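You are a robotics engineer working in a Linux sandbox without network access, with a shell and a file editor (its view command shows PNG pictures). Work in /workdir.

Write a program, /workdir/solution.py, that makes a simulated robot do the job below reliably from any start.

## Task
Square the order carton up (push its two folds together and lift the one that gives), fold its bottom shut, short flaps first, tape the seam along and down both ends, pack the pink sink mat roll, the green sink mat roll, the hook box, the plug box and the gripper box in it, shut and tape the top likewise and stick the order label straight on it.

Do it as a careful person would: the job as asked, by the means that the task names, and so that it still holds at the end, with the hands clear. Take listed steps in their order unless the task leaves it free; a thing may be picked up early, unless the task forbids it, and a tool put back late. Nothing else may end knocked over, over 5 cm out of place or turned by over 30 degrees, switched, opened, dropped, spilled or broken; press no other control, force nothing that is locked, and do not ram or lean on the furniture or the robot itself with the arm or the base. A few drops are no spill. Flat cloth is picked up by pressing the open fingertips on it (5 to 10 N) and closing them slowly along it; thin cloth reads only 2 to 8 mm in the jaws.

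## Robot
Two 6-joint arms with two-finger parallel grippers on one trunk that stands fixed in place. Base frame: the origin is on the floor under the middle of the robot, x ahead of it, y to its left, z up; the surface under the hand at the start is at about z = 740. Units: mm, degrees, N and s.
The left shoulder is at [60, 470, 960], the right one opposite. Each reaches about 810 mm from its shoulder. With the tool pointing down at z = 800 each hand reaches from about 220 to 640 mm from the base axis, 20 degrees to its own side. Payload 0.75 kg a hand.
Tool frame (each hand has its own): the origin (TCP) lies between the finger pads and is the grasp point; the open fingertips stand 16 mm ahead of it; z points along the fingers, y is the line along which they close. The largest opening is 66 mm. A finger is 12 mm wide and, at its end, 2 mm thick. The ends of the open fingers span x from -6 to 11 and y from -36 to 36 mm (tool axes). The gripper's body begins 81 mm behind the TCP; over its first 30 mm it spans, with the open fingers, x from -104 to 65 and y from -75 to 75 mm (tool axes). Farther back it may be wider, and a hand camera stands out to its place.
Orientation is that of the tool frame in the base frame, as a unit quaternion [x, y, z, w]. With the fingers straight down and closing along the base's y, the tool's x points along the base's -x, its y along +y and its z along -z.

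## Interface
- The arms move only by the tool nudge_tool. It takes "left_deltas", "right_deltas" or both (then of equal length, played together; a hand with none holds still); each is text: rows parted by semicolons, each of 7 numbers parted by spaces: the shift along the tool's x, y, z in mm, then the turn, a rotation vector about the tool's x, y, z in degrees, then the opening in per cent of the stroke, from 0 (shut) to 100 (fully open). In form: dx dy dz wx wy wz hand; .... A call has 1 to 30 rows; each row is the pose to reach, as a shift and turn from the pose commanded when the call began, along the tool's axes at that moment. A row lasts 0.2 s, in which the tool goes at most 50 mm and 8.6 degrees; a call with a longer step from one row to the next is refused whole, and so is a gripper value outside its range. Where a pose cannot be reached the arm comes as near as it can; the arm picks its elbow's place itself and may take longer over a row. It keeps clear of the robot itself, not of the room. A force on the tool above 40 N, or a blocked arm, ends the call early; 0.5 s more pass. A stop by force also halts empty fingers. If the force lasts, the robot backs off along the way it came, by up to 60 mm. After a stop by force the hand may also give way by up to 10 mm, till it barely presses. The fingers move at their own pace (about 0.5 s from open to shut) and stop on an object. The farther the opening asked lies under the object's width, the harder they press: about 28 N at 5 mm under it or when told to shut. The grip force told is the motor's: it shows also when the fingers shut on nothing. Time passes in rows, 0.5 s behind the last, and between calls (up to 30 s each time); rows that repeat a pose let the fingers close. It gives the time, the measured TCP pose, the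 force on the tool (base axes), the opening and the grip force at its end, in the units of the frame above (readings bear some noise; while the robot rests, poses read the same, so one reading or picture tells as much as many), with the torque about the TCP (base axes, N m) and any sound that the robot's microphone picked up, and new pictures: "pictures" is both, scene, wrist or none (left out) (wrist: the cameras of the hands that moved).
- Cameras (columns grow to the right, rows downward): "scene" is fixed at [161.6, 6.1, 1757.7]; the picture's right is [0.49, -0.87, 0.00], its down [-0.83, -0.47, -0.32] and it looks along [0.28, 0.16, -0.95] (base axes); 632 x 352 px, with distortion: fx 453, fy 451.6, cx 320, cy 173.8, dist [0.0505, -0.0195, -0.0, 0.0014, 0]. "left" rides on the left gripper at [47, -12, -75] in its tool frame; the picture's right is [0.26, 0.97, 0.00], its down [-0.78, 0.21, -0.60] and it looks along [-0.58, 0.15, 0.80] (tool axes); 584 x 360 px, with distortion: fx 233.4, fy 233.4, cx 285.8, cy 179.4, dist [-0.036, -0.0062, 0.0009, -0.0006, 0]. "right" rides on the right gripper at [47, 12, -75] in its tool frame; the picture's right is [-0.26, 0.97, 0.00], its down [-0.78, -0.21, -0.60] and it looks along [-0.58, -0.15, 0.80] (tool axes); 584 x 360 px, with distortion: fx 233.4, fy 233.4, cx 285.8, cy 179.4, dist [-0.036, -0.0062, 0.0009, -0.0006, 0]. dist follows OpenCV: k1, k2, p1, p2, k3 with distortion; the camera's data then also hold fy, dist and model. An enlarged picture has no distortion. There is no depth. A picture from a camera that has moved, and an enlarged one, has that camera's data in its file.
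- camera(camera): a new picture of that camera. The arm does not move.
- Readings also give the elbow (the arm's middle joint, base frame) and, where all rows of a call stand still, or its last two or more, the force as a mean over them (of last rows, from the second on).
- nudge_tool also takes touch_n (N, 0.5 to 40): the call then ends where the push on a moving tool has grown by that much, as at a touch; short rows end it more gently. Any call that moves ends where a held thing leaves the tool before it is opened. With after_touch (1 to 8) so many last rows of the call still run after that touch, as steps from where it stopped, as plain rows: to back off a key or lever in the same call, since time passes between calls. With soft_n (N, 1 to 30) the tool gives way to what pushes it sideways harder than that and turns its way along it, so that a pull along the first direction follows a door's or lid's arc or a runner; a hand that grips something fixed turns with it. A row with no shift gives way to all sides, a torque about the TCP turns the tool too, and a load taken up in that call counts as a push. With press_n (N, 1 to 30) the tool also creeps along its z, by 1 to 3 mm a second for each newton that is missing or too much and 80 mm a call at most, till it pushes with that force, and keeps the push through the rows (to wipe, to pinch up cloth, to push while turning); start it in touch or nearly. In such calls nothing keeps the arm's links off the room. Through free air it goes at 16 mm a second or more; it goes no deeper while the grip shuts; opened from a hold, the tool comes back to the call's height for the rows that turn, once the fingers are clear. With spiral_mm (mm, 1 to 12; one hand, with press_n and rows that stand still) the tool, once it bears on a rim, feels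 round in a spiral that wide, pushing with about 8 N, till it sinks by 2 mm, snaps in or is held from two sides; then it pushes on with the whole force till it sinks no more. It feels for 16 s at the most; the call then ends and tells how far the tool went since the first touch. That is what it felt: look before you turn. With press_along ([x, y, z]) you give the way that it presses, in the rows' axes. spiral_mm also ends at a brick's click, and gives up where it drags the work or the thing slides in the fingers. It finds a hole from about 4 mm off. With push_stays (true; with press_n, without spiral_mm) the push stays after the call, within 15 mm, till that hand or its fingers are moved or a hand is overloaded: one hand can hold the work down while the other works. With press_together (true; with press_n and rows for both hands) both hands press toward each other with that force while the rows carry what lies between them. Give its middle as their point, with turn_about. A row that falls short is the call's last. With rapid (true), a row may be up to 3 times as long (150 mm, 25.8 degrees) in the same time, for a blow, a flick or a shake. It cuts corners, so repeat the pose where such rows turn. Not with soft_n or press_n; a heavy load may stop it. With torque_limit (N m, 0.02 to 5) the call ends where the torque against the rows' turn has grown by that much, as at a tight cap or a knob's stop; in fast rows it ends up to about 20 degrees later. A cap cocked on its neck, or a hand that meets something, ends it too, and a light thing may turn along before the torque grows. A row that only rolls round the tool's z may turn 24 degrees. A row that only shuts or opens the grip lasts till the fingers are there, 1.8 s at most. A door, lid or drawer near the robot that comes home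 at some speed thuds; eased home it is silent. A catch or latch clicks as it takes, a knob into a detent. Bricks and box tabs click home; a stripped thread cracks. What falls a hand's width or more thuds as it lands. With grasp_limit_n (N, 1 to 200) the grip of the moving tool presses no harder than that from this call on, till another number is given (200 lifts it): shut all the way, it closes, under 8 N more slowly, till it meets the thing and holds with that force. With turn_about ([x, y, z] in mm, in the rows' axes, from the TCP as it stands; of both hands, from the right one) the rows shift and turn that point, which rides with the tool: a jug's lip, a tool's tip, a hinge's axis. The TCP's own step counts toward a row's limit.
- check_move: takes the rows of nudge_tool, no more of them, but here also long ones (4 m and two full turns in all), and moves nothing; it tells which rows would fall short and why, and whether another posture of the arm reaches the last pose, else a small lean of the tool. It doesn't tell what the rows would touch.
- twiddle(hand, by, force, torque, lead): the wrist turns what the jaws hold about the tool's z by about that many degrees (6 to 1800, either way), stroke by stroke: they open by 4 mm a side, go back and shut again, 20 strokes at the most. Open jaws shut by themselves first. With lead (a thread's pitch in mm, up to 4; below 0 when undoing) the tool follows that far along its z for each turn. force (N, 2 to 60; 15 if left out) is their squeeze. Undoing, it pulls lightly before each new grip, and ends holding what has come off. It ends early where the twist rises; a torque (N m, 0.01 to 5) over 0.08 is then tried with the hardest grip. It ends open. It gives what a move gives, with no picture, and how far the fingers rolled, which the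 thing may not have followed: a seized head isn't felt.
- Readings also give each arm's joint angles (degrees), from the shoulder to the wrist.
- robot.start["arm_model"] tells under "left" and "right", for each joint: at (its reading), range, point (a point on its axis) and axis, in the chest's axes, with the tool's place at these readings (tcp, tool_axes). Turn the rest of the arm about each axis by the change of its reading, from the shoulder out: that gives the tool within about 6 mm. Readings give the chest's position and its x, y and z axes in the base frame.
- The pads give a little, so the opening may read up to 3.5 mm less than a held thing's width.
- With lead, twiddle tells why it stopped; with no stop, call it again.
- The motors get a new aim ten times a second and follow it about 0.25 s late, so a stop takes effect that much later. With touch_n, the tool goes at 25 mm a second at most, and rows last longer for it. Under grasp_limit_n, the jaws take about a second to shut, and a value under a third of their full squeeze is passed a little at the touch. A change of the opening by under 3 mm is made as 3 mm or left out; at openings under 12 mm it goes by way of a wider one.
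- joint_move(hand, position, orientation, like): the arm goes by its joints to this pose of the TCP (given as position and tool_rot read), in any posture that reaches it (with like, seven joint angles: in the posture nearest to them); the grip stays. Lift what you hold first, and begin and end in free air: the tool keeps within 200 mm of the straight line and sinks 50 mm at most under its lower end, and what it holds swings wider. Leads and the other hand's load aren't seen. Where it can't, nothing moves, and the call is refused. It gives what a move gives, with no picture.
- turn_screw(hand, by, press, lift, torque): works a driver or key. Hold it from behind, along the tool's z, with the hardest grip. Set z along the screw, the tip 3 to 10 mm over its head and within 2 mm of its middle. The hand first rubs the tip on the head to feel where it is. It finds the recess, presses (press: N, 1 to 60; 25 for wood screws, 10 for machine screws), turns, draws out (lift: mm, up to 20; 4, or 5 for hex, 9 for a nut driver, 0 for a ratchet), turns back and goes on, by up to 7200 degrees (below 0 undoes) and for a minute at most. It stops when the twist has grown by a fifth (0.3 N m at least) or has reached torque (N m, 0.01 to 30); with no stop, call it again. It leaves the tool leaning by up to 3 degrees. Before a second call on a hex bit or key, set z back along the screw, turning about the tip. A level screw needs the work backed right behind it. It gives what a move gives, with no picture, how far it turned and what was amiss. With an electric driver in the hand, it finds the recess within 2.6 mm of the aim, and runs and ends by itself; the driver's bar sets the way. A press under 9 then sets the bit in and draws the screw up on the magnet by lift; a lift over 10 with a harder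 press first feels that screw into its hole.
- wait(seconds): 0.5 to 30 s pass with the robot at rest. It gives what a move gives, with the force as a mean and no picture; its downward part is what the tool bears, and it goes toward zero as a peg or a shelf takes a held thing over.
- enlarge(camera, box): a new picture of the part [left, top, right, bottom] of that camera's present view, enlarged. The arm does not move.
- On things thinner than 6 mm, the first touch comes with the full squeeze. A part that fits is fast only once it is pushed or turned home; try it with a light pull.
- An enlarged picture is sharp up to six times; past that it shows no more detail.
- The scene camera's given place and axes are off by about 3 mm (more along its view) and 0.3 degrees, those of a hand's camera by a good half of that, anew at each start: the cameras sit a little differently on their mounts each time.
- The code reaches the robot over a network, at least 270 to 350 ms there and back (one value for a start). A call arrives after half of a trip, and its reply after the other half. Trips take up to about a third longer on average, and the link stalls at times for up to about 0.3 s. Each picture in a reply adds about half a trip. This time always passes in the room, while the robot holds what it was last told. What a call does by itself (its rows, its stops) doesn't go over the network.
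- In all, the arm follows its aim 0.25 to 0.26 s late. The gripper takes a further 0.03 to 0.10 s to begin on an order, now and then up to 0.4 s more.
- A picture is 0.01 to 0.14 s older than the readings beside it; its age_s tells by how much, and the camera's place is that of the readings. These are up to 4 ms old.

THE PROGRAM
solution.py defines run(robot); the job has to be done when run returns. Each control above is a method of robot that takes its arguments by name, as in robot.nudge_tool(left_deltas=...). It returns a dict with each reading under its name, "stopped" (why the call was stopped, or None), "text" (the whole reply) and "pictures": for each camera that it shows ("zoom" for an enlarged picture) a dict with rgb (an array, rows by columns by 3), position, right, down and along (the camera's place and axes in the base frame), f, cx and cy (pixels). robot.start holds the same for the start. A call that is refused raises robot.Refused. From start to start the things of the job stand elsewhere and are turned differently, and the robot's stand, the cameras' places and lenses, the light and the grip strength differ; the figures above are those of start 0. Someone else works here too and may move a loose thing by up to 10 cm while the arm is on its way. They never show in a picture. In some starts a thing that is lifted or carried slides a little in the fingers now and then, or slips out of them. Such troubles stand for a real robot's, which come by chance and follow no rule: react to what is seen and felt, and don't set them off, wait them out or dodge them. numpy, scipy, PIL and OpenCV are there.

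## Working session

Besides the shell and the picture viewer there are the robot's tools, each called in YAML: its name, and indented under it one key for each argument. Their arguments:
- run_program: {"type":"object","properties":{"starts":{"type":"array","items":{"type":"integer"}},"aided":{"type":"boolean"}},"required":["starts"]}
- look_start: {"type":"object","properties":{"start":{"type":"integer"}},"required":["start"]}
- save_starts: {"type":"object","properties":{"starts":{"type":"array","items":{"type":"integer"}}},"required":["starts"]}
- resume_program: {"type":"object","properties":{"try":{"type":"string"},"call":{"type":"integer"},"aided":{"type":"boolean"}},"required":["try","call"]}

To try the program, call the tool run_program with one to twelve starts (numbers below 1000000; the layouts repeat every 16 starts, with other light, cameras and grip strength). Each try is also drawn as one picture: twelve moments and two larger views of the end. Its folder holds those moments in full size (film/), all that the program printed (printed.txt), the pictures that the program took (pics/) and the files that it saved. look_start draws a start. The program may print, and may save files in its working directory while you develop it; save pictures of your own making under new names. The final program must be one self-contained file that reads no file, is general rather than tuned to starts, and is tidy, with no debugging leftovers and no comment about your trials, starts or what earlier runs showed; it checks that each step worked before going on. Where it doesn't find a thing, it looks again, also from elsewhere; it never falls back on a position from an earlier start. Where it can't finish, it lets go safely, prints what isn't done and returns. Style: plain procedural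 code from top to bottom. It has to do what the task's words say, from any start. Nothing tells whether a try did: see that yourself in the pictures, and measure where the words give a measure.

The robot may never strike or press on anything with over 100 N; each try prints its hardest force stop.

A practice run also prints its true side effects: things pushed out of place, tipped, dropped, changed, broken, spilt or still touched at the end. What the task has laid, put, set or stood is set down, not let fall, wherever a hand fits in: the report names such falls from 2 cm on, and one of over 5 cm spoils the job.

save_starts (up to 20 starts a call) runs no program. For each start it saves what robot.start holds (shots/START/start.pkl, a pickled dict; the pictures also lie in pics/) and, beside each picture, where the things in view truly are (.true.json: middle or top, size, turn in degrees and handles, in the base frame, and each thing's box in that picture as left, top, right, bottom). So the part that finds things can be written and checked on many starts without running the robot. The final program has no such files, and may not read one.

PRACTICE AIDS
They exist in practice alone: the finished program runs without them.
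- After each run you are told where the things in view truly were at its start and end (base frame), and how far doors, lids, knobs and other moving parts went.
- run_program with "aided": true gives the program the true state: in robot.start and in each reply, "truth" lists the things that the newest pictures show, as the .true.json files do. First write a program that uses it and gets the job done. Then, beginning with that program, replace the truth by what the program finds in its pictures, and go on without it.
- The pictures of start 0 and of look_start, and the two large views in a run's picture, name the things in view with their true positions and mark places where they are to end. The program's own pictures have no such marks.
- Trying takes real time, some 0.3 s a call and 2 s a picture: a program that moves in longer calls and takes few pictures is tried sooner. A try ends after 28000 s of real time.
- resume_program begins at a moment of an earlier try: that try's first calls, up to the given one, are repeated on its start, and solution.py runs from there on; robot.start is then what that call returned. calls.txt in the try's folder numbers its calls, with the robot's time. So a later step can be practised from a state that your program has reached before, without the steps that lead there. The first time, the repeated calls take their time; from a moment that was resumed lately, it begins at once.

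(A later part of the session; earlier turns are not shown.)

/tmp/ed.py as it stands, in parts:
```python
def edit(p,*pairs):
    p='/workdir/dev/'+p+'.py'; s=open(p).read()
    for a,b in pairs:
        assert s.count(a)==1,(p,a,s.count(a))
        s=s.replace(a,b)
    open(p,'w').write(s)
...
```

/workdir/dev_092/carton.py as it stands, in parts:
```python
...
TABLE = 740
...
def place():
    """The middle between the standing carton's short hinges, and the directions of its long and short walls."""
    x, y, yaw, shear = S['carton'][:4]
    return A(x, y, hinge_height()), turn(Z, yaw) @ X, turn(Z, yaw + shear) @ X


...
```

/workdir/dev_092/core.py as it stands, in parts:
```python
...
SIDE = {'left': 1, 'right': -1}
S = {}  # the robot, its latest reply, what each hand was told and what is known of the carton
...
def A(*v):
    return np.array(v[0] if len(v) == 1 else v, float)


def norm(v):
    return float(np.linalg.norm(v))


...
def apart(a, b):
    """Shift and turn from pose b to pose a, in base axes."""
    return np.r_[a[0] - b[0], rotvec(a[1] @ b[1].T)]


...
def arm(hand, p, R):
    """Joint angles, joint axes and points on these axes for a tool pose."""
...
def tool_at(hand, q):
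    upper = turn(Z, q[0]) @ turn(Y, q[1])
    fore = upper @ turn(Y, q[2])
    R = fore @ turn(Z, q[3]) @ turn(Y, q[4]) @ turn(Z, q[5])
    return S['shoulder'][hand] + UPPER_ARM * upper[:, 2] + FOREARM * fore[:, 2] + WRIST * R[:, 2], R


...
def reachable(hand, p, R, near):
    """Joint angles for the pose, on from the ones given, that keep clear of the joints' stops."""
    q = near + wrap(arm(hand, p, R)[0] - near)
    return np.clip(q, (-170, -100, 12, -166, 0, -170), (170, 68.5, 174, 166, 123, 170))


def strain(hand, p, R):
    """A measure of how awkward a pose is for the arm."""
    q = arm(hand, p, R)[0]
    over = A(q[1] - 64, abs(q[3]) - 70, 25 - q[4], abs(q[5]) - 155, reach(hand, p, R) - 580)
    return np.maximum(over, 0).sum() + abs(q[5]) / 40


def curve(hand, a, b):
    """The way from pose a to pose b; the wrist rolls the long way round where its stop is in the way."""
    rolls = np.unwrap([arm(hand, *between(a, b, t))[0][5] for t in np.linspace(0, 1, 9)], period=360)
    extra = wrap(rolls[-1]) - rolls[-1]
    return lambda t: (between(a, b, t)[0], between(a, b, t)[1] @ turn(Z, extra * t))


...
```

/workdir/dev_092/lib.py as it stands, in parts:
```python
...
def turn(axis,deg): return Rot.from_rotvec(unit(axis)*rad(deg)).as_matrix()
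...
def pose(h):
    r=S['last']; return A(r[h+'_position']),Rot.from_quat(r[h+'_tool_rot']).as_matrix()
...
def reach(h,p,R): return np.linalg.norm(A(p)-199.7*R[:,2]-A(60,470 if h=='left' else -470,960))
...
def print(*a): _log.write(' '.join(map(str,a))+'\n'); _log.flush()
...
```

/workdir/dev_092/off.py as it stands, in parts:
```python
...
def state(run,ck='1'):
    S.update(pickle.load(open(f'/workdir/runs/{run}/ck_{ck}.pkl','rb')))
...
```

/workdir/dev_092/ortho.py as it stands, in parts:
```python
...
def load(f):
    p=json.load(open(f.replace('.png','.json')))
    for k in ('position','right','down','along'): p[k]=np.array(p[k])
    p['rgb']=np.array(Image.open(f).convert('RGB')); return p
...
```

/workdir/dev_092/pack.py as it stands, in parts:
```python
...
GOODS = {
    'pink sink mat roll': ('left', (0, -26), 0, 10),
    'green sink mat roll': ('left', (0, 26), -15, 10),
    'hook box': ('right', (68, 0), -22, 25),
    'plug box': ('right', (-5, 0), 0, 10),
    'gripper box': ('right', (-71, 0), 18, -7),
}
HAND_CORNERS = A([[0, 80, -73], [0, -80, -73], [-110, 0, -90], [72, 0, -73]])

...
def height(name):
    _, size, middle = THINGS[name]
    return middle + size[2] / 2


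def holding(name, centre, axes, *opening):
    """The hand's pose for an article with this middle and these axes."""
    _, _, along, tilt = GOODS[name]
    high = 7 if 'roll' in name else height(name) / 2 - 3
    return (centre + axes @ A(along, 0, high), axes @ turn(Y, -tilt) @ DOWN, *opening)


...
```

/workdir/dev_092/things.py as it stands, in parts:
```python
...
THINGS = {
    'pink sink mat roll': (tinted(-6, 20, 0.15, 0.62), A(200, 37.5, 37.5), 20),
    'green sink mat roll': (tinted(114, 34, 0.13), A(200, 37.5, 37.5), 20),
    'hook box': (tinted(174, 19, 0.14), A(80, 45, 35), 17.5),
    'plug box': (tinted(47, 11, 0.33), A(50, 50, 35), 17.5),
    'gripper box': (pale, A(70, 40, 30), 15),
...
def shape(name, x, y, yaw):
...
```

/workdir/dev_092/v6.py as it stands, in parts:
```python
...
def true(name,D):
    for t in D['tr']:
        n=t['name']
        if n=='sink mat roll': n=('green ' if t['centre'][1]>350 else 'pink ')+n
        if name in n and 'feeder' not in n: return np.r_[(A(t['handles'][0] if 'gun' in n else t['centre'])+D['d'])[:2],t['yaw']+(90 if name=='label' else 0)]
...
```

```bash
cd /workdir && f=$(find runs/092_start50 -name log.txt); grep -vE '^(left_|right_|REACH)' $f | awk '/packed plug/{p=1} p' | cut -c1-200 | head -70; grep -c REACH runs/092_*/log.txt
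```

```text
note packed plug box 0.42 1.71
MISS right [ 2. -1. 21.  0. -0. -0.] [ 0. -2. -0.] time_s: 1253.4
  look standing [377,-6,1,90,0,0,-18,-18] -> [377.8,-3.8,0.5,90.1] [0,-2,-19,-18] [[142,154]] || BT=-17 in[378,-2,748],-179
note [('sink',[375,-65,768]),('sink',[370,49,767]),('hook',[441,-5,765]),('plug',[372,-4,761])]
recognise gripper box scene [529.1,-191.6,38.1] 15.0 57.0 
recognise gripper box scene [261.9,-561.0,-6.1] 8.0 44.0 
recognise gripper box scene [665.0,-127.2,89.7] 18.0 44.0 
recognise gripper box scene [234.4,-448.7,101.3] 6.0 30.0 
recognise gripper box right [529.0,-210.0,-6.9] 21.0 44.0 
recognise gripper box right [663.9,-96.9,85.7] 7.0 12.0 
recognise gripper box right [406.7,-361.0,5.5] 13.0 19.0 
recognise gripper box right [520.9,-212.4,9.7] 33.0 40.0 
recognise gripper box right [521.2,-219.3,-6.8] 45.0 45.0 
note hover 120 [[518,-221,755]]
recognise gripper box right [521.3,-219.7,-7.0] 36.0 36.0 
note hover 120 [[518,-221,755]]
recognise gripper box right [521.3,-219.7,-7.0] 0.0 34.0 
recognise gripper box scene [521.3,-219.7,-7.0] 0.0 24.0 
note hover 45 [[554,-161,755]]
recognise gripper box right [558.7,-159.2,-4.7] 22.0 23.0 
recognise gripper box right [557.2,-159.1,-5.9] 38.0 44.0 
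note hover 120 [[554,-161,755]]
recognise gripper box right [556.7,-157.5,-2.7] 23.0 39.0 
note hover 45 [[554,-161,755]]
MISS right [-19.  -3. -64.  -2.   6.  -0.] [-5. -2. -1.] time_s: 1296.5
MISS right [-17.  -4. -70.  -2.   5.   0.] [-7. -3. -2.] time_s: 1297.6
gripped gripper box t=1304 |r p[594,-159,840] m[19,5,75] u[0,0,0] F[-2,-1,2] w0 || FB=90 FT=-18 LB=90 sh=90 in[378,-2,748],-179
MISS right [ 7.  4. 16.  1. -3. -0.] [-8. -2. -1.] time_s: 1309.7
MISS right [ 5.  7. 34.  1. -2. -0.] [ 4. -7.  2.] time_s: 1317.8
  look standing [378,-4,1,90,0,0,-18,-18] -> [378.0,-3.6,0.6,90.1] [0,-2,-20,-18] [[140,155]] || BT=-17 in[378,-2,748],-179
recognise gripper box scene [554.6,-163.5,-6.2] 34.0 44.0 
recognise gripper box right [557.0,-159.5,-5.9] 39.0 44.0 
note hover 120 [[554,-161,755]]
recognise gripper box right [557.0,-159.5,-6.0] 32.0 42.0 
note hover 45 [[554,-161,755]]
MISS right [-19.  -3. -64.  -2.   5.   0.] [-8. -3.  0.] time_s: 1331.6
MISS right [-20.  -3. -72.  -2.   5.   0.] [-10.  -3.   1.] time_s: 1332.6
gripped gripper box t=1339 |r p[595,-163,838] m[20,4,73] u[0,0,0] F[-7,-2,1] w0 || FB=90 FT=-18 LB=90 sh=90 in[378,-2,748],-179
MISS right [ 7.  5. 12.  1. -3. -0.] [-10.  -3.  -1.] time_s: 1344.9
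MISS right [ 3.  6. 33.  1. -2. -0.] [ 5. -7.  1.] time_s: 1353.0
  look standing [378,-4,1,90,0,0,-18,-18] -> [378.3,-3.4,0.6,90.1] [0,-2,-19,-18] [[137,154]] || BT=-17 in[378,-2,748],-179
recognise gripper box scene [554.6,-163.4,-5.6] 36.0 44.0 
recognise gripper box right [557.0,-159.4,-5.7] 43.0 44.0 
note hover 120 [[554,-161,755]]
recognise gripper box right [557.0,-159.5,-5.9] 24.0 40.0 
note hover 45 [[554,-161,755]]
MISS right [-17.  -6. -60.  -2.   5.   0.] [-7. -2.  2.] time_s: 1367.0
MISS right [-17.  -6. -70.  -2.   5.  -0.] [-10.  -3.   1.] time_s: 1368.0
gripped gripper box t=1375 |r p[593,-161,834] m[18,6,70] u[0,0,0] F[5,0,0] w0 || FB=90 FT=-18 LB=90 sh=90 in[378,-2,748],-179
MISS right [10.  6. 25.  2. -4. -0.] [-6. -1. -2.] time_s: 1380.3
MISS right [ 6.  7. 34.  1. -2.  0.] [ 3. -6.  0.] time_s: 1388.5
  look standing [378,-3,1,90,0,0,-18,-18] -> [378.3,-3.5,0.6,90.2] [0,-2,-19,-18] [[137,154]] || BT=-17 in[378,-2,748],-179
recognise gripper box scene [554.6,-163.5,-6.2] 34.0 44.0 
recognise gripper box right [557.1,-159.3,-6.0] 41.0 44.0 
note hover 120 [[554,-161,755]]
recognise gripper box right [557.0,-159.7,-5.9] 28.0 41.0 
note hover 45 [[554,-161,755]]
MISS right [-21.  -4. -68.  -2.   6.   0.] [-10.  -4.   1.] time_s: 1402.3
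MISS right [-19.  -4. -69.  -2.   5.  -0.] [-7. -3. -0.] time_s: 1403.3
gripped gripper box t=1410 |r p[595,-162,838] m[20,5,73] u[0,0,0] F[-4,-2,0] w0 || FB=90 FT=-18 LB=90 sh=90 in[378,-2,748],-179
MISS right [10.  7. 21.  2. -4. -0.] [-11.  -3.  -2.] time_s: 1415.5
MISS right [ 7.  6. 36.  1. -3. -0.] [ 4. -7.  0.] time_s: 1423.6
  look standing [378,-3,1,90,0,0,-18,-18] -> [378.2,-3.5,0.6,90.2] [0,-2,-19,-18] [[138,154]] || BT=-17 in[378,-2,748],-179
recognise gripper box scene [554.6,-163.5,-5.8] 35.0 44.0 
recognise gripper box right [557.1,-159.2,-6.0] 37.0 44.0 
note hover 120 [[554,-161,755]]
recognise gripper box right [556.9,-157.9,-8.7] 19.0 37.0 
recognise gripper box scene [557.1,-159.2,-6.0] 0.0 0.0 
note hover 45 [[554,-161,755]]
recognise gripper box right [557.2,-159.3,174.0] 41.0 44.0 
runs/092_start17/log.txt:0
runs/092_start18/log.txt:9
runs/092_start22/log.txt:5
runs/092_start26/log.txt:5
runs/092_start28/log.txt:6
runs/092_start30/log.txt:5
runs/092_start31/log.txt:6
runs/092_start33/log.txt:0
runs/092_start37/log.txt:4
runs/092_start43/log.txt:0
runs/092_start50/log.txt:49
runs/092_start51/log.txt:0
```

View /workdir/runs/092_start50/film.png

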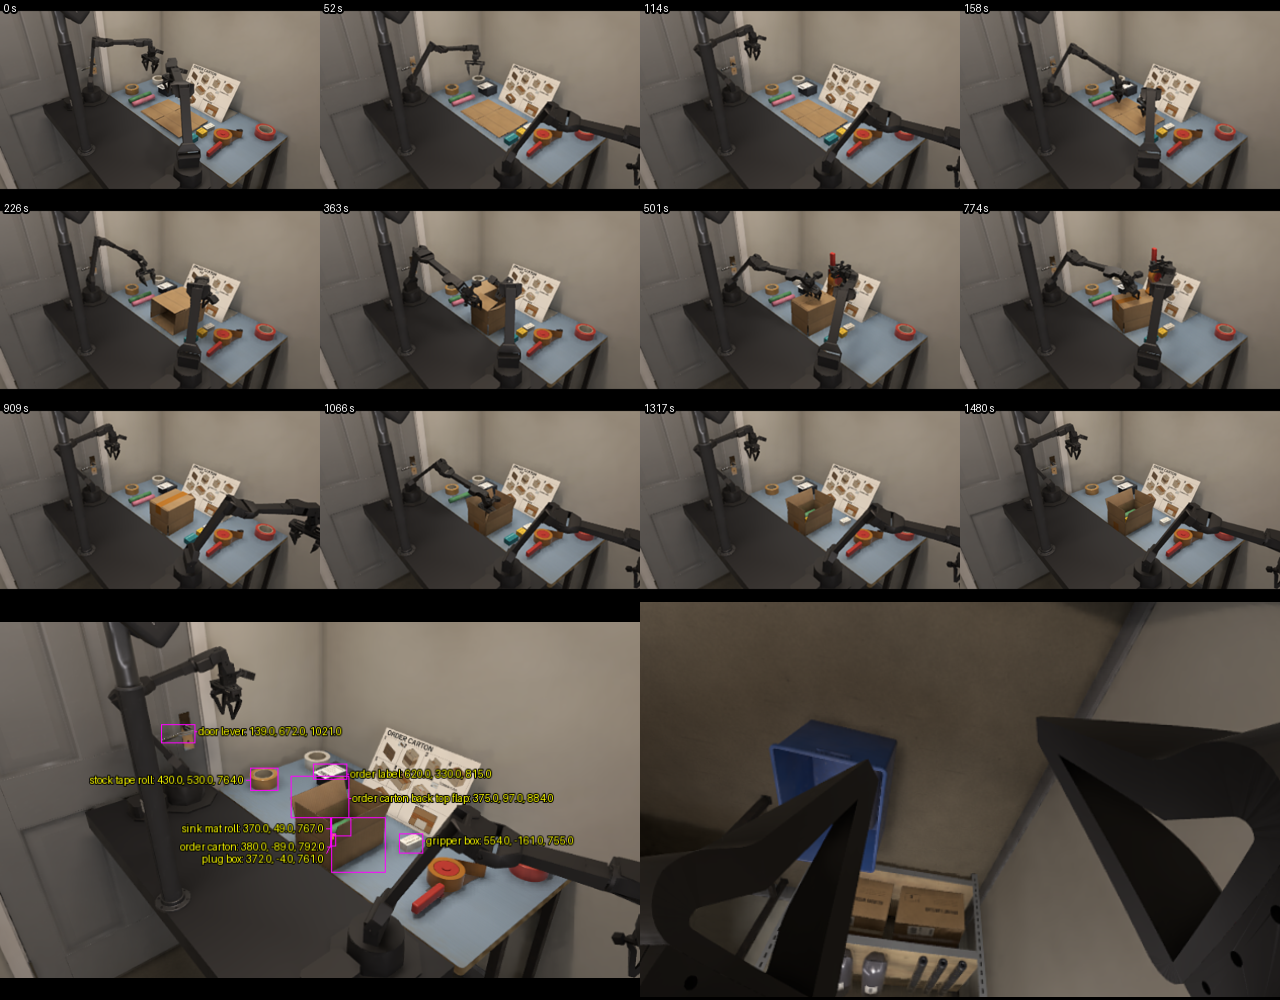

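```bash
cd /workdir && cat dev/off.py /tmp/reg.py | head -80; cat dry.sh; cat dev/carton.py
```

```text
import pickle,sys,os,glob,json,time
os.chdir('/tmp')
for f in ('core','see','carton'): exec(compile(open(f'/workdir/dev/{f}.py').read(),f,'exec'))
np.set_printoptions(precision=2,suppress=True,linewidth=200)
S['shoulder']={h:A(60,470*SIDE[h],960) for h in HANDS}
S['errors']={'scene':np.zeros(6),'left':np.zeros(12),'right':np.zeros(12)}
def fake(**p):
    r=S.setdefault('reply',{})
    for h,v in p.items(): r.update({h+'_position':v[0],h+'_tool_rot':Rotation.from_matrix(v[1]).as_quat(),h+'_gripper_width':66})
def draw(cam,solids,sc=1,col=(0,255,0),im=None):
    if im is None: im=cv2.resize(cam['rgb'],None,fx=sc,fy=sc,interpolation=cv2.INTER_CUBIC)
    for u in outline(cam,solids,edge_points(solids,8))[1]: cv2.circle(im,tuple(int(v) for v in ((u+.5)*sc-.5)*16),12,col,-1,cv2.LINE_AA,4)
    return im
def show(ims,cols=3,name='m'):
    H=max(i.shape[0] for i in ims); W=max(i.shape[1] for i in ims); out=np.zeros((H*-(-len(ims)//cols),W*cols,3),np.uint8)
    for k,i in enumerate(ims): out[k//cols*H:k//cols*H+i.shape[0],k%cols*W:k%cols*W+i.shape[1]]=i
    cv2.imwrite(f'/workdir/pics/{name}.png',out[...,::-1])
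for f in ('calib','things','open_up','close','tape','pack','label'): exec(compile(open(f'/workdir/dev/{f}.py').read(),f,'exec'))
def T(*a,**k): pass
def state(run,ck='1'):
    S.update(pickle.load(open(f'/workdir/runs/{run}/ck_{ck}.pkl','rb')))
def load(run,file,width=66):
    j=json.load(open(f'/workdir/runs/{run}/pics/{file}.json')); name=file.split('_')[1].replace('zoom','scene')
    cam={**j,'name':name,'rgb':cv2.imread(f'/workdir/runs/{run}/pics/{file}.png')[...,::-1],**{k:A(j[k]) for k in ('position','right','down','along')}}
    fake(**{h:(A(250,470*SIDE[h]-25,1120),DOWN) for h in HANDS})
    if name in HANDS:
        s=SIDE[name]; M=A([unit([0.26*s,0.97,0]),unit([-.78,.21*s,-.6]),unit([-.58,.15*s,.8])])
        R=Rotation.from_matrix(A([cam['right'],cam['down'],cam['along']]).T@M).as_matrix(); p=cam['position']-R@A(47,-12*s,-75)
        fake(**{name:(p,R)}); S['reply'][name+'_gripper_width']=width; cam.update(tool=(p,R),sway=sway(name,p,R))
    cam['hiding']=robot_solids(); cam=righted(cam,S['errors'])
    return {**cam,'rgb':(cam['rgb']*S['gains'][name]).astype(np.float32)}
def u8(cam): return {**cam,'rgb':np.clip(cam['rgb'],0,255).astype(np.uint8)}
exec(open('/workdir/dev/off.py').read())
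RUNS=sorted(os.path.basename(d) for d in glob.glob('/workdir/runs/087_*'))
def raw(run,file):
    keep=S['errors'],S.get('gains'); S['errors']={'scene':np.zeros(6),'left':np.zeros(12),'right':np.zeros(12)}; S['gains']={k:np.ones(3) for k in S['errors']}
    cam=load(run,file); S['errors'],S['gains']=keep; return cam
def survey_of(run):
    fs=[os.path.basename(f)[:-4] for f in sorted(glob.glob(f'/workdir/runs/{run}/pics/*.png'))]
    return [raw(run,f) for f in fs if not f.startswith('000')][:14]
def gains_of(run):
    sh=survey_of(run); return {n:colour_gains([c for c in sh if c['name']==n]) for n in ('scene','left','right')}
def regain(cam,old,new): return {**cam,'rgb':(cam['rgb']/old[cam['name']]*new[cam['name']]).astype(np.float32)}
#!/bin/bash
# ./dry.sh files... <<< code
cd /tmp; python3 -c "
import sys
for f in open('/workdir/dev/parts').read().split()+['aid']+sys.argv[1:]+['dry']: exec(compile(open('/workdir/dev/'+f+'.py').read().replace(\"print('REACH'\",\"(0\"),f,'exec'))
exec(sys.stdin.read())" "$@"


# ---------------------------------------------------------------- the carton

TABLE = 740
LENGTH, WIDTH, FLAP, BOARD = 240, 170, 86, 3.6
LONG_HINGE, SHORT_HINGE = 50.5, 46.5  # from the middle of the walls
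FLAT = 2  # the angle between the walls of the flat carton


def carton_solids(centre, axes, shear, ahead, behind):
    """The carton's panels. The axes run along the long walls, across them and through the tube.

    ahead and behind give the flaps' angles at the tube's two ends (0: in line with the wall,
    90: shut), in the order: short walls at -e and +e, long walls at +t and -t.
    """
    e, t, a = axes.T
    s = cos(shear) * e + sin(shear) * t
    out = []
    for k, (middle, along, length, hinge) in enumerate((
            (-LENGTH / 2 * e, -s, WIDTH, SHORT_HINGE), (LENGTH / 2 * e, s, WIDTH, SHORT_HINGE),
            (WIDTH / 2 * s, -e, LENGTH, LONG_HINGE), (-WIDTH / 2 * s, e, LENGTH, LONG_HINGE))):
        outward = np.cross(along, a)
        middle = centre + middle + BOARD / 2 * outward
        out.append(solid(middle, frame(a, along), length + 1, BOARD, 2 * hinge))
        for end, angle in ((a, ahead[k]), (-a, behind[k])):
            d = cos(angle) * end - sin(angle) * outward
            out.append(solid(middle + hinge * end + FLAP / 2 * d, frame(d, along), length - 6, BOARD, FLAP))
    return out


def lying(x, y, yaw, shear):
    """The carton on a long wall, its bottom flaps towards the robot."""
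    centre = A(x, y, TABLE + BOARD + WIDTH / 2 * sin(shear))
    return carton_solids(centre, turn(Z, yaw) @ frame(-X, -Y), shear, [0] * 4, [0] * 4)


def standing(x, y, yaw, shear, *flaps):
    """The carton with an open end up: on its other end's flaps or, once that is shut, on that."""
    lower = 90 if S['upright'] else 0
    return carton_solids(A(x, y, hinge_height() - SHORT_HINGE), turn(Z, yaw), shear, flaps, [lower] * 4)


def hinge_height():
    return TABLE + (BOARD / 2 if S['upright'] else FLAP) + LONG_HINGE + SHORT_HINGE


def measure(model, guess, spread):
    """Fit a model of the carton to the scene camera's picture; failing that, search wider and with the hands' cameras too."""
    def attempt(dx, dy, turned):
        start = guess + np.r_[dx, dy, turned, np.zeros(len(guess) - 3)]
        x, found = fit(lambda x: (model(*x), cams), start, spread, CARDBOARD, spans=(40, 30, 20, 10, 5, 3))
        LOOK(model, start, spread, cams, x, found)
        return share(found) - norm(x[:2] - guess[:2]) / 1500, x

    cams = [view('scene', A(*guess[:2], 830), 250)]
    score, x = attempt(0, 0, 0)
    if score < 0.5:
        cams = [view('scene', A(*guess[:2], 830), 320)] + [view(h) for h in HANDS]
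        around = [(60 * dx, 70 * dy, 0) for dx in (-1, 0, 1) for dy in (-1, 0, 1)] + [(0, 0, -25), (0, 0, 25)]
        score, x = max([(score, x)] + [attempt(*offset) for offset in around], key=lambda result: result[0])
    require(score > 0.3, 'the carton is not as expected')
    S['carton'], S['panels'] = x, model(*x)
    return x


def place():
    """The middle between the standing carton's short hinges, and the directions of its long and short walls."""
    x, y, yaw, shear = S['carton'][:4]
    return A(x, y, hinge_height()), turn(Z, yaw) @ X, turn(Z, yaw + shear) @ X


def look(flaps):
    measure(standing, np.r_[S['carton'][:4], flaps], (15, 15, 5, 0.3 if S['upright'] else 6) + (10,) * 4)
    return place()


def spot():
    """Where the carton stands to be shut: x, y and yaw."""
    return A(410, -10, -2) if S['upright'] else A(398, -10, 0)
```

```bash
cd /workdir && cat > /tmp/g.py <<'E'
exec(open('/workdir/dev/off.py').read())
state('092_start50','plug')
name='gripper box'; place=A(557,-159,-6); hand='right'; side=-1
for more in (0,180):
  for lean in (0,10,20,30):
    axes = turn(X, -side * lean) @ turn(Z, place[2] + more)
    p, R = holding(name, A(*place[:2], TABLE + height(name) / 2), axes)
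    corners = p + HAND_CORNERS @ R.T
    crowding = max(0, 125 - (side * (corners[:, 1] - S['carton'][1])).min()) + max(0, corners[:, 0].max() - 690)
    print(more,lean,round(crowding),round(strain(hand,p,R)),round(strain(hand,p+120*Z,R)),round(reach(hand,p,R)),arm(hand,p,R)[0].round())
E
python3 /tmp/g.py; grep -B3 -A3 REACH runs/092_start18/log.txt | cut -c1-150 | head -30; grep -B2 -A2 REACH runs/092_start28/log.txt | cut -c1-150 | head -20
```

```text
0 0 51 63 65 620 [30. 86.  6.  4. 93. 36.]
0 10 35 44 47 603 [27. 84. 11. 13. 86. 31.]
0 20 17 22 26 588 [24. 77. 28. 23. 75. 22.]
0 30 4 11 5 576 [21. 75. 36. 34. 69. 12.]
180 0 52 5 3 554 [  35.   66.   48.   -5.   61. -137.]
180 10 36 4 4 534 [  31.   62.   57.    5.   51. -145.]
180 20 18 6 4 516 [  28.   59.   63.   20.   43. -157.]
180 30 0 23 11 501 [  25.   59.   68.   38.   40. -174.]
recognise gripper box right [521.8,-221.0,-6.2] 31.0 34.0 
note hover 45 [[518,-221,755]]
gripped gripper box t=1144 |r p[539,-225,763] m[-1,-2,-4] u[0,0,0] F[5,2,0] w39 || FB=90 FT=-18 LB=90 sh=89 in[377,11,748],-179
REACH right 596
REACH right 607
REACH right 605
REACH right 603
REACH right 602
REACH right 601
REACH right 599
REACH right 597
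REACH right 595
stowed gripper box True t=1162 |r p[326,14,772] m[0,1,-1] u[0,0,0] F[0,0,1] w39 || BB=90 BT=-18 FB=90 LB=90 RB=90 sh=89 in[377,11,748],-179
note packed gripper box 0.0 1.07
  look standing [379,13,1,90,0,0,-18,-18] -> [379.1,13.4,1.0,90.5] [0,0,-17,-18] [[122,146]] || BT=-18 in[377,11,748],-179
note hover 45 [[530,-230,755]]
gripped gripper box t=1124 |r p[543,-235,762] m[-3,-1,-5] u[0,0,0] F[1,0,2] w39 || FB=90 FT=-17 LB=90 sh=89 in[383,-3,748],-180
REACH right 598
REACH right 608
REACH right 603
REACH right 601
REACH right 598
REACH right 594
stowed gripper box True t=1140 |r p[327,-2,777] m[-1,2,5] u[0,0,0] F[0,0,2] w39 || BB=90 BT=-16 FB=90 LB=90 RB=90 sh=89 in[383,-3,748],-180
note packed gripper box 0.02 1.07
```

```bash
cd /workdir && cat /tmp/ed.py; python3 - <<'E'
import json,glob,collections
L=collections.defaultdict(list)
for s in range(16):
    seen={}
    for f in glob.glob(f'/workdir/shots/{s}/**/*.true.json',recursive=True):
        j=json.load(open(f)); j=j if isinstance(j,list) else j.get('things',j)
        for t in j:
            if any(k in t['name'] for k in ('box','sink','gun','label')) and 'centre' in t: seen[(t['name'],round(t['centre'][1]/40) if 'sink' in t['name'] else 0)]=([round(v) for v in t['centre'][:2]],round(t['yaw']))
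    print(s,' '.join(f"{k[0][:5]}{v[0]}{v[1]}".replace(' ','') for k,v in sorted(seen.items())))
E
```

```text
def edit(p,*pairs):
    p='/workdir/dev/'+p+'.py'; s=open(p).read()
    for a,b in pairs:
        assert s.count(a)==1,(p,a,s.count(a))
        s=s.replace(a,b)
    open(p,'w').write(s)
def block(p,start,end,new):
    p='/workdir/dev/'+p+'.py'; s=open(p).read(); i=s.index(start); j=s.index(end,i+1) if end else len(s)
    open(p,'w').write(s[:i]+new+s[j:])
0 gripp[543,-245]88 hook[349,-274]10 order[657,324]-77 plug[463,-256]-83 sink[434,317]-169 sink[459,410]176
1 gripp[533,-231]5 hook[350,-241]-23 order[645,316]-77 plug[447,-239]-1 redt[454,-369]-5 sink[464,300]-169 sink[426,419]2
2 gripp[518,-221]173 hook[345,-230]0 label[646,330]-90 order[620,330]-90 plug[440,-230]0 sink[400,328]179 sink[410,385]0
3 gripp[561,-235]-12 hook[295,-224]79 order[620,330]-90 plug[440,-230]0 redt[458,-358]5 sink[410,310]0 sink[410,385]0
4 gripp[547,-227]-174 hook[345,-230]0 order[620,330]-90 plug[460,-238]88 sink[410,310]0 sink[446,405]162
5 gripp[541,-266]25 hook[347,-226]8 order[687,328]-90 plug[450,-229]22 sink[510,293]-5 sink[503,373]5
6 gripp[530,-230]0 hook[345,-230]0 label[646,330]-90 order[620,330]-90 plug[440,-230]0 sink[372,313]-173 sink[410,385]0
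7 gripp[530,-230]0 hook[345,-230]0 label[646,330]-90 order[620,330]-90 plug[440,-230]0 sink[410,310]0 sink[363,403]-174
8 gripp[530,-230]0 hook[345,-230]0 label[646,330]-90 order[620,330]-90 plug[440,-230]0 sink[447,309]1 sink[457,407]16
9 gripp[530,-230]0 hook[323,-220]-175 order[620,330]-90 plug[440,-230]0 sink[410,310]0 sink[410,385]0
10 gripp[528,-228]0 hook[349,-243]-4 order[642,360]-96 plug[450,-241]-7 sink[448,290]-10 sink[461,385]14
11 gripp[581,-220]-1 hook[375,-235]-18 order[717,344]-72 plug[500,-243]11 redt[536,-372]5 sink[519,307]-176 sink[452,393]-2
12 gripp[530,-230]0 hook[345,-230]0 order[620,330]-90 plug[440,-230]0 sink[410,310]0 sink[410,385]0
13 gripp[530,-230]0 hook[345,-230]0 order[620,330]-90 plug[440,-230]0 redt[459,-358]5 sink[410,310]0 sink[410,385]0
14 gripp[530,-230]0 hook[345,-230]0 label[646,330]-90 order[620,330]-90 plug[440,-230]0 sink[410,310]0 sink[410,385]0
15 gripp[530,-230]0 hook[345,-230]0 label[646,330]-90 order[620,330]-90 plug[440,-230]0 sink[410,310]0 sink[410,385]0
```

```bash
cd /workdir && cat > /tmp/g.py <<'E'
exec(open('/workdir/dev/off.py').read())
state('092_start50','plug'); S['carton'][:3]=378,5,0
def shortfall(hand,p,R): return norm(apart(tool_at(hand, reachable(hand, p, R, np.zeros(6))), (p, R)))
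HC=np.vstack([HAND_CORNERS,(HAND_CORNERS[[0,0,1,1]]+HAND_CORNERS[[2,3,2,3]])/2])
def opts(name,place):
    hand,size=GOODS[name][0],THINGS[name][1]; side=SIDE[hand]; out=[]
    for more in (0, 90, 180, 270) if size[0] == size[1] else (0, 180):
        for lean in (0,10,20,30):
            axes = turn(X, -side * lean) @ turn(Z, place[2] + more)
            p, R = holding(name, A(*place[:2], TABLE + height(name) / 2), axes)
            c = p + HC @ R.T
            crowd = max(0, (A(170,125)-abs(c[:,:2]-S['carton'][:2])).min(1).max()) + max(0, c[:, 0].max() - 690)
            sh=shortfall(hand,p,R)+shortfall(hand,p+120*axes[:,2],R)
            out.append((2*crowd+lean/2+strain(hand,p,R)+strain(hand,p+120*Z,R)+5*sh,more,lean,crowd,sh))
    return min(out)
for name,xs,yaws in (('gripper box',range(480,661,30),(0,25,88)),('plug box',range(400,601,40),(0,22,45)),('hook box',range(280,460,40),(0,-23,79))):
  for yaw in yaws:
    print(name,yaw,list(xs))
    for y in (-130,-160,-200,-240,-290):
        print(y,' '.join('%3d/%2d c%2d s%3d |'%opts(name,A(x,y,yaw))[1:] for x in xs))
E
python3 /tmp/g.py
```

```text
gripper box 0 [480, 510, 540, 570, 600, 630, 660]
-130   0/30 c17 s  0 |   0/30 c11 s  0 | 180/ 0 c34 s  0 | 180/20 c 4 s  0 | 180/30 c 0 s  5 | 180/30 c 0 s 77 | 180/30 c14 s214 |
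-160   0/30 c 0 s  0 |   0/30 c 0 s  0 | 180/20 c 6 s  0 | 180/ 0 c 4 s  0 | 180/20 c 0 s  0 | 180/30 c 0 s 42 | 180/30 c14 s152 |
-200   0/ 0 c 0 s  0 |   0/ 0 c 0 s  0 | 180/ 0 c 0 s  0 | 180/ 0 c 0 s  0 | 180/10 c 0 s  0 | 180/20 c 0 s 11 | 180/30 c14 s 96 |
-240   0/ 0 c 0 s  0 |   0/ 0 c 0 s  0 | 180/ 0 c 0 s  0 | 180/ 0 c 0 s  0 | 180/ 0 c 0 s  0 | 180/10 c 0 s  0 | 180/20 c14 s 63 |
-290   0/ 0 c 0 s  0 |   0/ 0 c 0 s  0 |   0/ 0 c 0 s  0 | 180/ 0 c 0 s  0 | 180/ 0 c 0 s  0 | 180/ 0 c 0 s  0 | 180/20 c14 s 31 |
gripper box 25 [480, 510, 540, 570, 600, 630, 660]
-130 180/30 c 0 s  0 | 180/30 c 0 s  0 | 180/30 c 0 s  0 | 180/30 c 0 s  0 | 180/30 c 0 s  0 | 180/30 c 0 s 79 | 180/30 c10 s229 |
-160   0/30 c 0 s  0 |   0/30 c 0 s  0 | 180/30 c 0 s  0 | 180/30 c 0 s  0 | 180/30 c 0 s  0 | 180/30 c 0 s 44 | 180/30 c10 s155 |
-200   0/10 c 0 s  0 |   0/10 c 0 s  0 |   0/20 c 0 s  0 | 180/30 c 0 s  0 | 180/30 c 0 s  0 | 180/30 c 0 s 11 | 180/30 c10 s100 |
-240   0/ 0 c 0 s  0 |   0/ 0 c 0 s  0 |   0/10 c 0 s  0 | 180/30 c 0 s  0 | 180/30 c 0 s  0 | 180/30 c 0 s  0 | 180/30 c10 s 67 |
-290   0/ 0 c 0 s  0 |   0/ 0 c 0 s  0 |   0/ 0 c 0 s  0 | 180/20 c 0 s  0 | 180/20 c 0 s  0 | 180/20 c 0 s  0 | 180/20 c10 s 33 |
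gripper box 88 [480, 510, 540, 570, 600, 630, 660]
-130 180/20 c 0 s  0 | 180/20 c 0 s  0 | 180/20 c 0 s  0 | 180/20 c 0 s 11 | 180/30 c 0 s 89 | 180/10 c19 s236 | 180/10 c49 s255 |
-160 180/10 c 0 s  0 | 180/10 c 0 s  0 | 180/10 c 0 s  0 | 180/10 c 0 s  0 | 180/30 c 0 s 58 | 180/30 c19 s170 | 180/10 c49 s246 |
-200 180/ 0 c 0 s  0 | 180/ 0 c 0 s  0 | 180/ 0 c 0 s  0 | 180/ 0 c 0 s  0 | 180/20 c 0 s 21 | 180/30 c19 s120 | 180/ 0 c49 s230 |
-240 180/ 0 c 0 s  0 | 180/ 0 c 0 s  0 | 180/ 0 c 0 s  0 | 180/ 0 c 0 s  0 | 180/10 c 0 s  0 | 180/20 c19 s 82 | 180/ 0 c49 s219 |
-290   0/ 0 c 0 s  0 |   0/ 0 c 0 s  0 |   0/ 0 c 0 s  0 | 180/ 0 c 0 s  0 | 180/ 0 c 0 s  0 | 180/10 c19 s 50 | 180/ 0 c49 s210 |
plug box 0 [400, 440, 480, 520, 560, 600]
-130  90/30 c 9 s  0 |  90/30 c 9 s  0 |  90/30 c 9 s  0 |  90/30 c 9 s  0 |   0/20 c 0 s  0 |   0/30 c 2 s  8 |
-160 270/30 c 0 s  0 |   0/30 c 0 s  0 |   0/30 c 0 s  0 |   0/30 c 0 s  0 |   0/ 0 c 0 s  0 |   0/20 c 2 s  0 |
-200   0/ 0 c 0 s  0 |   0/ 0 c 0 s  0 |   0/ 0 c 0 s  0 |   0/ 0 c 0 s  0 |   0/ 0 c 0 s  0 |   0/10 c 2 s  0 |
-240   0/ 0 c 0 s  0 |   0/ 0 c 0 s  0 |   0/ 0 c 0 s  0 |   0/ 0 c 0 s  0 |   0/ 0 c 0 s  0 |   0/ 0 c 2 s  0 |
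-290   0/ 0 c 0 s  0 |   0/ 0 c 0 s  0 |   0/ 0 c 0 s  0 |   0/ 0 c 0 s  0 |   0/ 0 c 0 s  0 |   0/ 0 c 2 s  0 |
plug box 22 [400, 440, 480, 520, 560, 600]
-130  90/30 c 3 s  0 |  90/30 c 3 s  0 |  90/30 c 3 s  0 |  90/30 c 3 s  0 |   0/30 c 6 s  0 |   0/30 c 0 s 10 |
-160  90/20 c 0 s  0 |   0/20 c 0 s  0 |   0/20 c 0 s  0 |   0/20 c 0 s  0 |   0/20 c 0 s  0 |   0/20 c 0 s  0 |
-200   0/ 0 c 0 s  0 |   0/ 0 c 0 s  0 |   0/ 0 c 0 s  0 |   0/ 0 c 0 s  0 |   0/ 0 c 0 s  0 |   0/10 c 0 s  0 |
-240   0/ 0 c 0 s  0 |   0/ 0 c 0 s  0 |   0/ 0 c 0 s  0 |   0/ 0 c 0 s  0 |   0/ 0 c 0 s  0 |   0/ 0 c 0 s  0 |
-290   0/ 0 c 0 s  0 |   0/ 0 c 0 s  0 |   0/ 0 c 0 s  0 |   0/ 0 c 0 s  0 |   0/ 0 c 0 s  0 |   0/ 0 c 0 s  0 |
plug box 45 [400, 440, 480, 520, 560, 600]
-130  90/30 c 0 s  0 |   0/30 c 0 s  0 |   0/30 c 0 s  0 |   0/30 c 0 s  0 |   0/30 c 0 s  0 |   0/30 c 0 s 26 |
-160   0/10 c 3 s  0 |   0/20 c 0 s  0 |   0/10 c 2 s  0 |   0/10 c 0 s  0 |   0/10 c 0 s  0 |   0/30 c 0 s  0 |
-200   0/ 0 c 0 s  0 |   0/ 0 c 0 s  0 |   0/ 0 c 0 s  0 |   0/ 0 c 0 s  0 |   0/ 0 c 0 s  0 |   0/10 c 0 s  0 |
-240   0/ 0 c 0 s  0 |   0/ 0 c 0 s  0 |   0/ 0 c 0 s  0 |   0/ 0 c 0 s  0 |   0/ 0 c 0 s  0 |   0/ 0 c 0 s  0 |
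-290   0/ 0 c 0 s  0 |   0/ 0 c 0 s  0 |   0/ 0 c 0 s  0 |   0/ 0 c 0 s  0 |   0/ 0 c 0 s  0 |   0/ 0 c 0 s  0 |
hook box 0 [280, 320, 360, 400, 440]
-130   0/10 c19 s  0 | 180/20 c37 s  0 | 180/20 c37 s  0 | 180/20 c37 s  0 |   0/20 c37 s  0 |
-160   0/ 0 c19 s  0 |   0/10 c24 s  0 | 180/20 c 7 s  1 | 180/20 c 7 s  0 |   0/20 c 7 s  0 |
-200   0/ 0 c 0 s  0 |   0/ 0 c 0 s  0 |   0/ 0 c 0 s  0 |   0/ 0 c 0 s  0 |   0/ 0 c 0 s  0 |
-240   0/ 0 c 0 s  0 |   0/ 0 c 0 s  0 |   0/ 0 c 0 s  0 |   0/ 0 c 0 s  0 |   0/ 0 c 0 s  0 |
-290 180/ 0 c 0 s  0 | 180/ 0 c 0 s  0 |   0/ 0 c 0 s  0 |   0/ 0 c 0 s  0 |   0/ 0 c 0 s  0 |
hook box -23 [280, 320, 360, 400, 440]
-130 180/20 c12 s  0 | 180/20 c12 s  0 | 180/20 c12 s  0 | 180/30 c 0 s  0 | 180/30 c 0 s  0 |
-160 180/10 c 0 s  0 | 180/10 c 0 s  0 | 180/10 c 0 s  0 | 180/10 c 0 s  0 | 180/10 c 0 s  0 |
-200 180/ 0 c 0 s  0 | 180/ 0 c 0 s  0 | 180/ 0 c 0 s  0 | 180/ 0 c 0 s  0 | 180/ 0 c 0 s  0 |
-240   0/ 0 c 0 s  0 |   0/ 0 c 0 s  0 |   0/ 0 c 0 s  0 |   0/ 0 c 0 s  0 |   0/ 0 c 0 s  0 |
-290   0/ 0 c 0 s  0 |   0/ 0 c 0 s  0 |   0/ 0 c 0 s  0 |   0/ 0 c 0 s  0 |   0/ 0 c 0 s  0 |
hook box 79 [280, 320, 360, 400, 440]
-130   0/10 c 3 s  0 |   0/10 c 3 s  0 |   0/10 c 3 s  0 |   0/10 c 3 s  0 |   0/10 c 3 s  0 |
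-160   0/ 0 c 0 s  0 |   0/ 0 c 0 s  0 |   0/ 0 c 0 s  0 |   0/ 0 c 0 s  0 |   0/ 0 c 0 s  0 |
-200 180/30 c 0 s  0 |   0/ 0 c 0 s  0 |   0/ 0 c 0 s  0 |   0/ 0 c 0 s  0 |   0/ 0 c 0 s  0 |
-240 180/10 c 0 s  0 |   0/ 0 c 0 s  0 |   0/ 0 c 0 s  0 |   0/ 0 c 0 s  0 |   0/ 0 c 0 s  0 |
-290 180/10 c 0 s  0 |   0/ 0 c 0 s  0 |   0/ 0 c 0 s  0 |   0/ 0 c 0 s  0 |   0/ 0 c 0 s  0 |
```

```bash
cd /workdir && python3 - <<'E'
import sys; sys.path.insert(0,'/tmp')
from ed import *
edit('core',('''def curve(hand, a, b):''','''def shortfall(hand, p, R):
    """How far the arm stays short of a pose."""
    return norm(apart(tool_at(hand, reachable(hand, p, R, np.zeros(6))), (p, R)))


def curve(hand, a, b):'''))
edit('pack',('''HAND_CORNERS = A([[0, 80, -73], [0, -80, -73], [-110, 0, -90], [72, 0, -73]])''','''HAND_CORNERS = A([[0, 80, -73], [0, -80, -73], [-110, 0, -90], [72, 0, -73], [-55, 40, -82], [-55, -40, -82], [36, 40, -73], [36, -40, -73]])'''),
('''            crowding = max(0, 125 - (side * (corners[:, 1] - S['carton'][1])).min()) + max(0, corners[:, 0].max() - 690)
            cost = 2 * crowding + lean / 2 + strain(hand, p, R) + strain(hand, p + 120 * Z, R)
''','''            crowding = max(0, (A(170, 125) - abs(corners[:, :2] - S['carton'][:2])).min(1).max()) + max(0, corners[:, 0].max() - 690)
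            cost = 2 * crowding + lean / 2 + sum(strain(hand, q, R) + 5 * shortfall(hand, q, R) for q in (p, p + 120 * axes[:, 2]))
'''))
E
python3 - <<'E'
import cv2,numpy as np
ims=[cv2.imread(f'/workdir/runs/092_start{s}/walls.png') for s in (26,18,28,43)]
W=max(i.shape[1] for i in ims)
cv2.imwrite('/workdir/pics/m.png',np.vstack([np.pad(i,((0,4),(0,W-i.shape[1]),(0,0))) for i in ims]))
E
cat t.sh
```

```text
#!/bin/bash
cd /workdir; D=${1:-$(ls -d runs/* | sort | tail -1)}; sed 's/||.*//; s/|r p.*F/F/; s/ tz[^/]*\// /; s/ low.* n / /' $D/log.txt | grep -v '^left\|^peek\|^recog'| tr '\n' '~' | sed 's/   >> heard: \([a-z,]*\)~/\1 /g' | tr '~' '\n' | cut -c1-130
```

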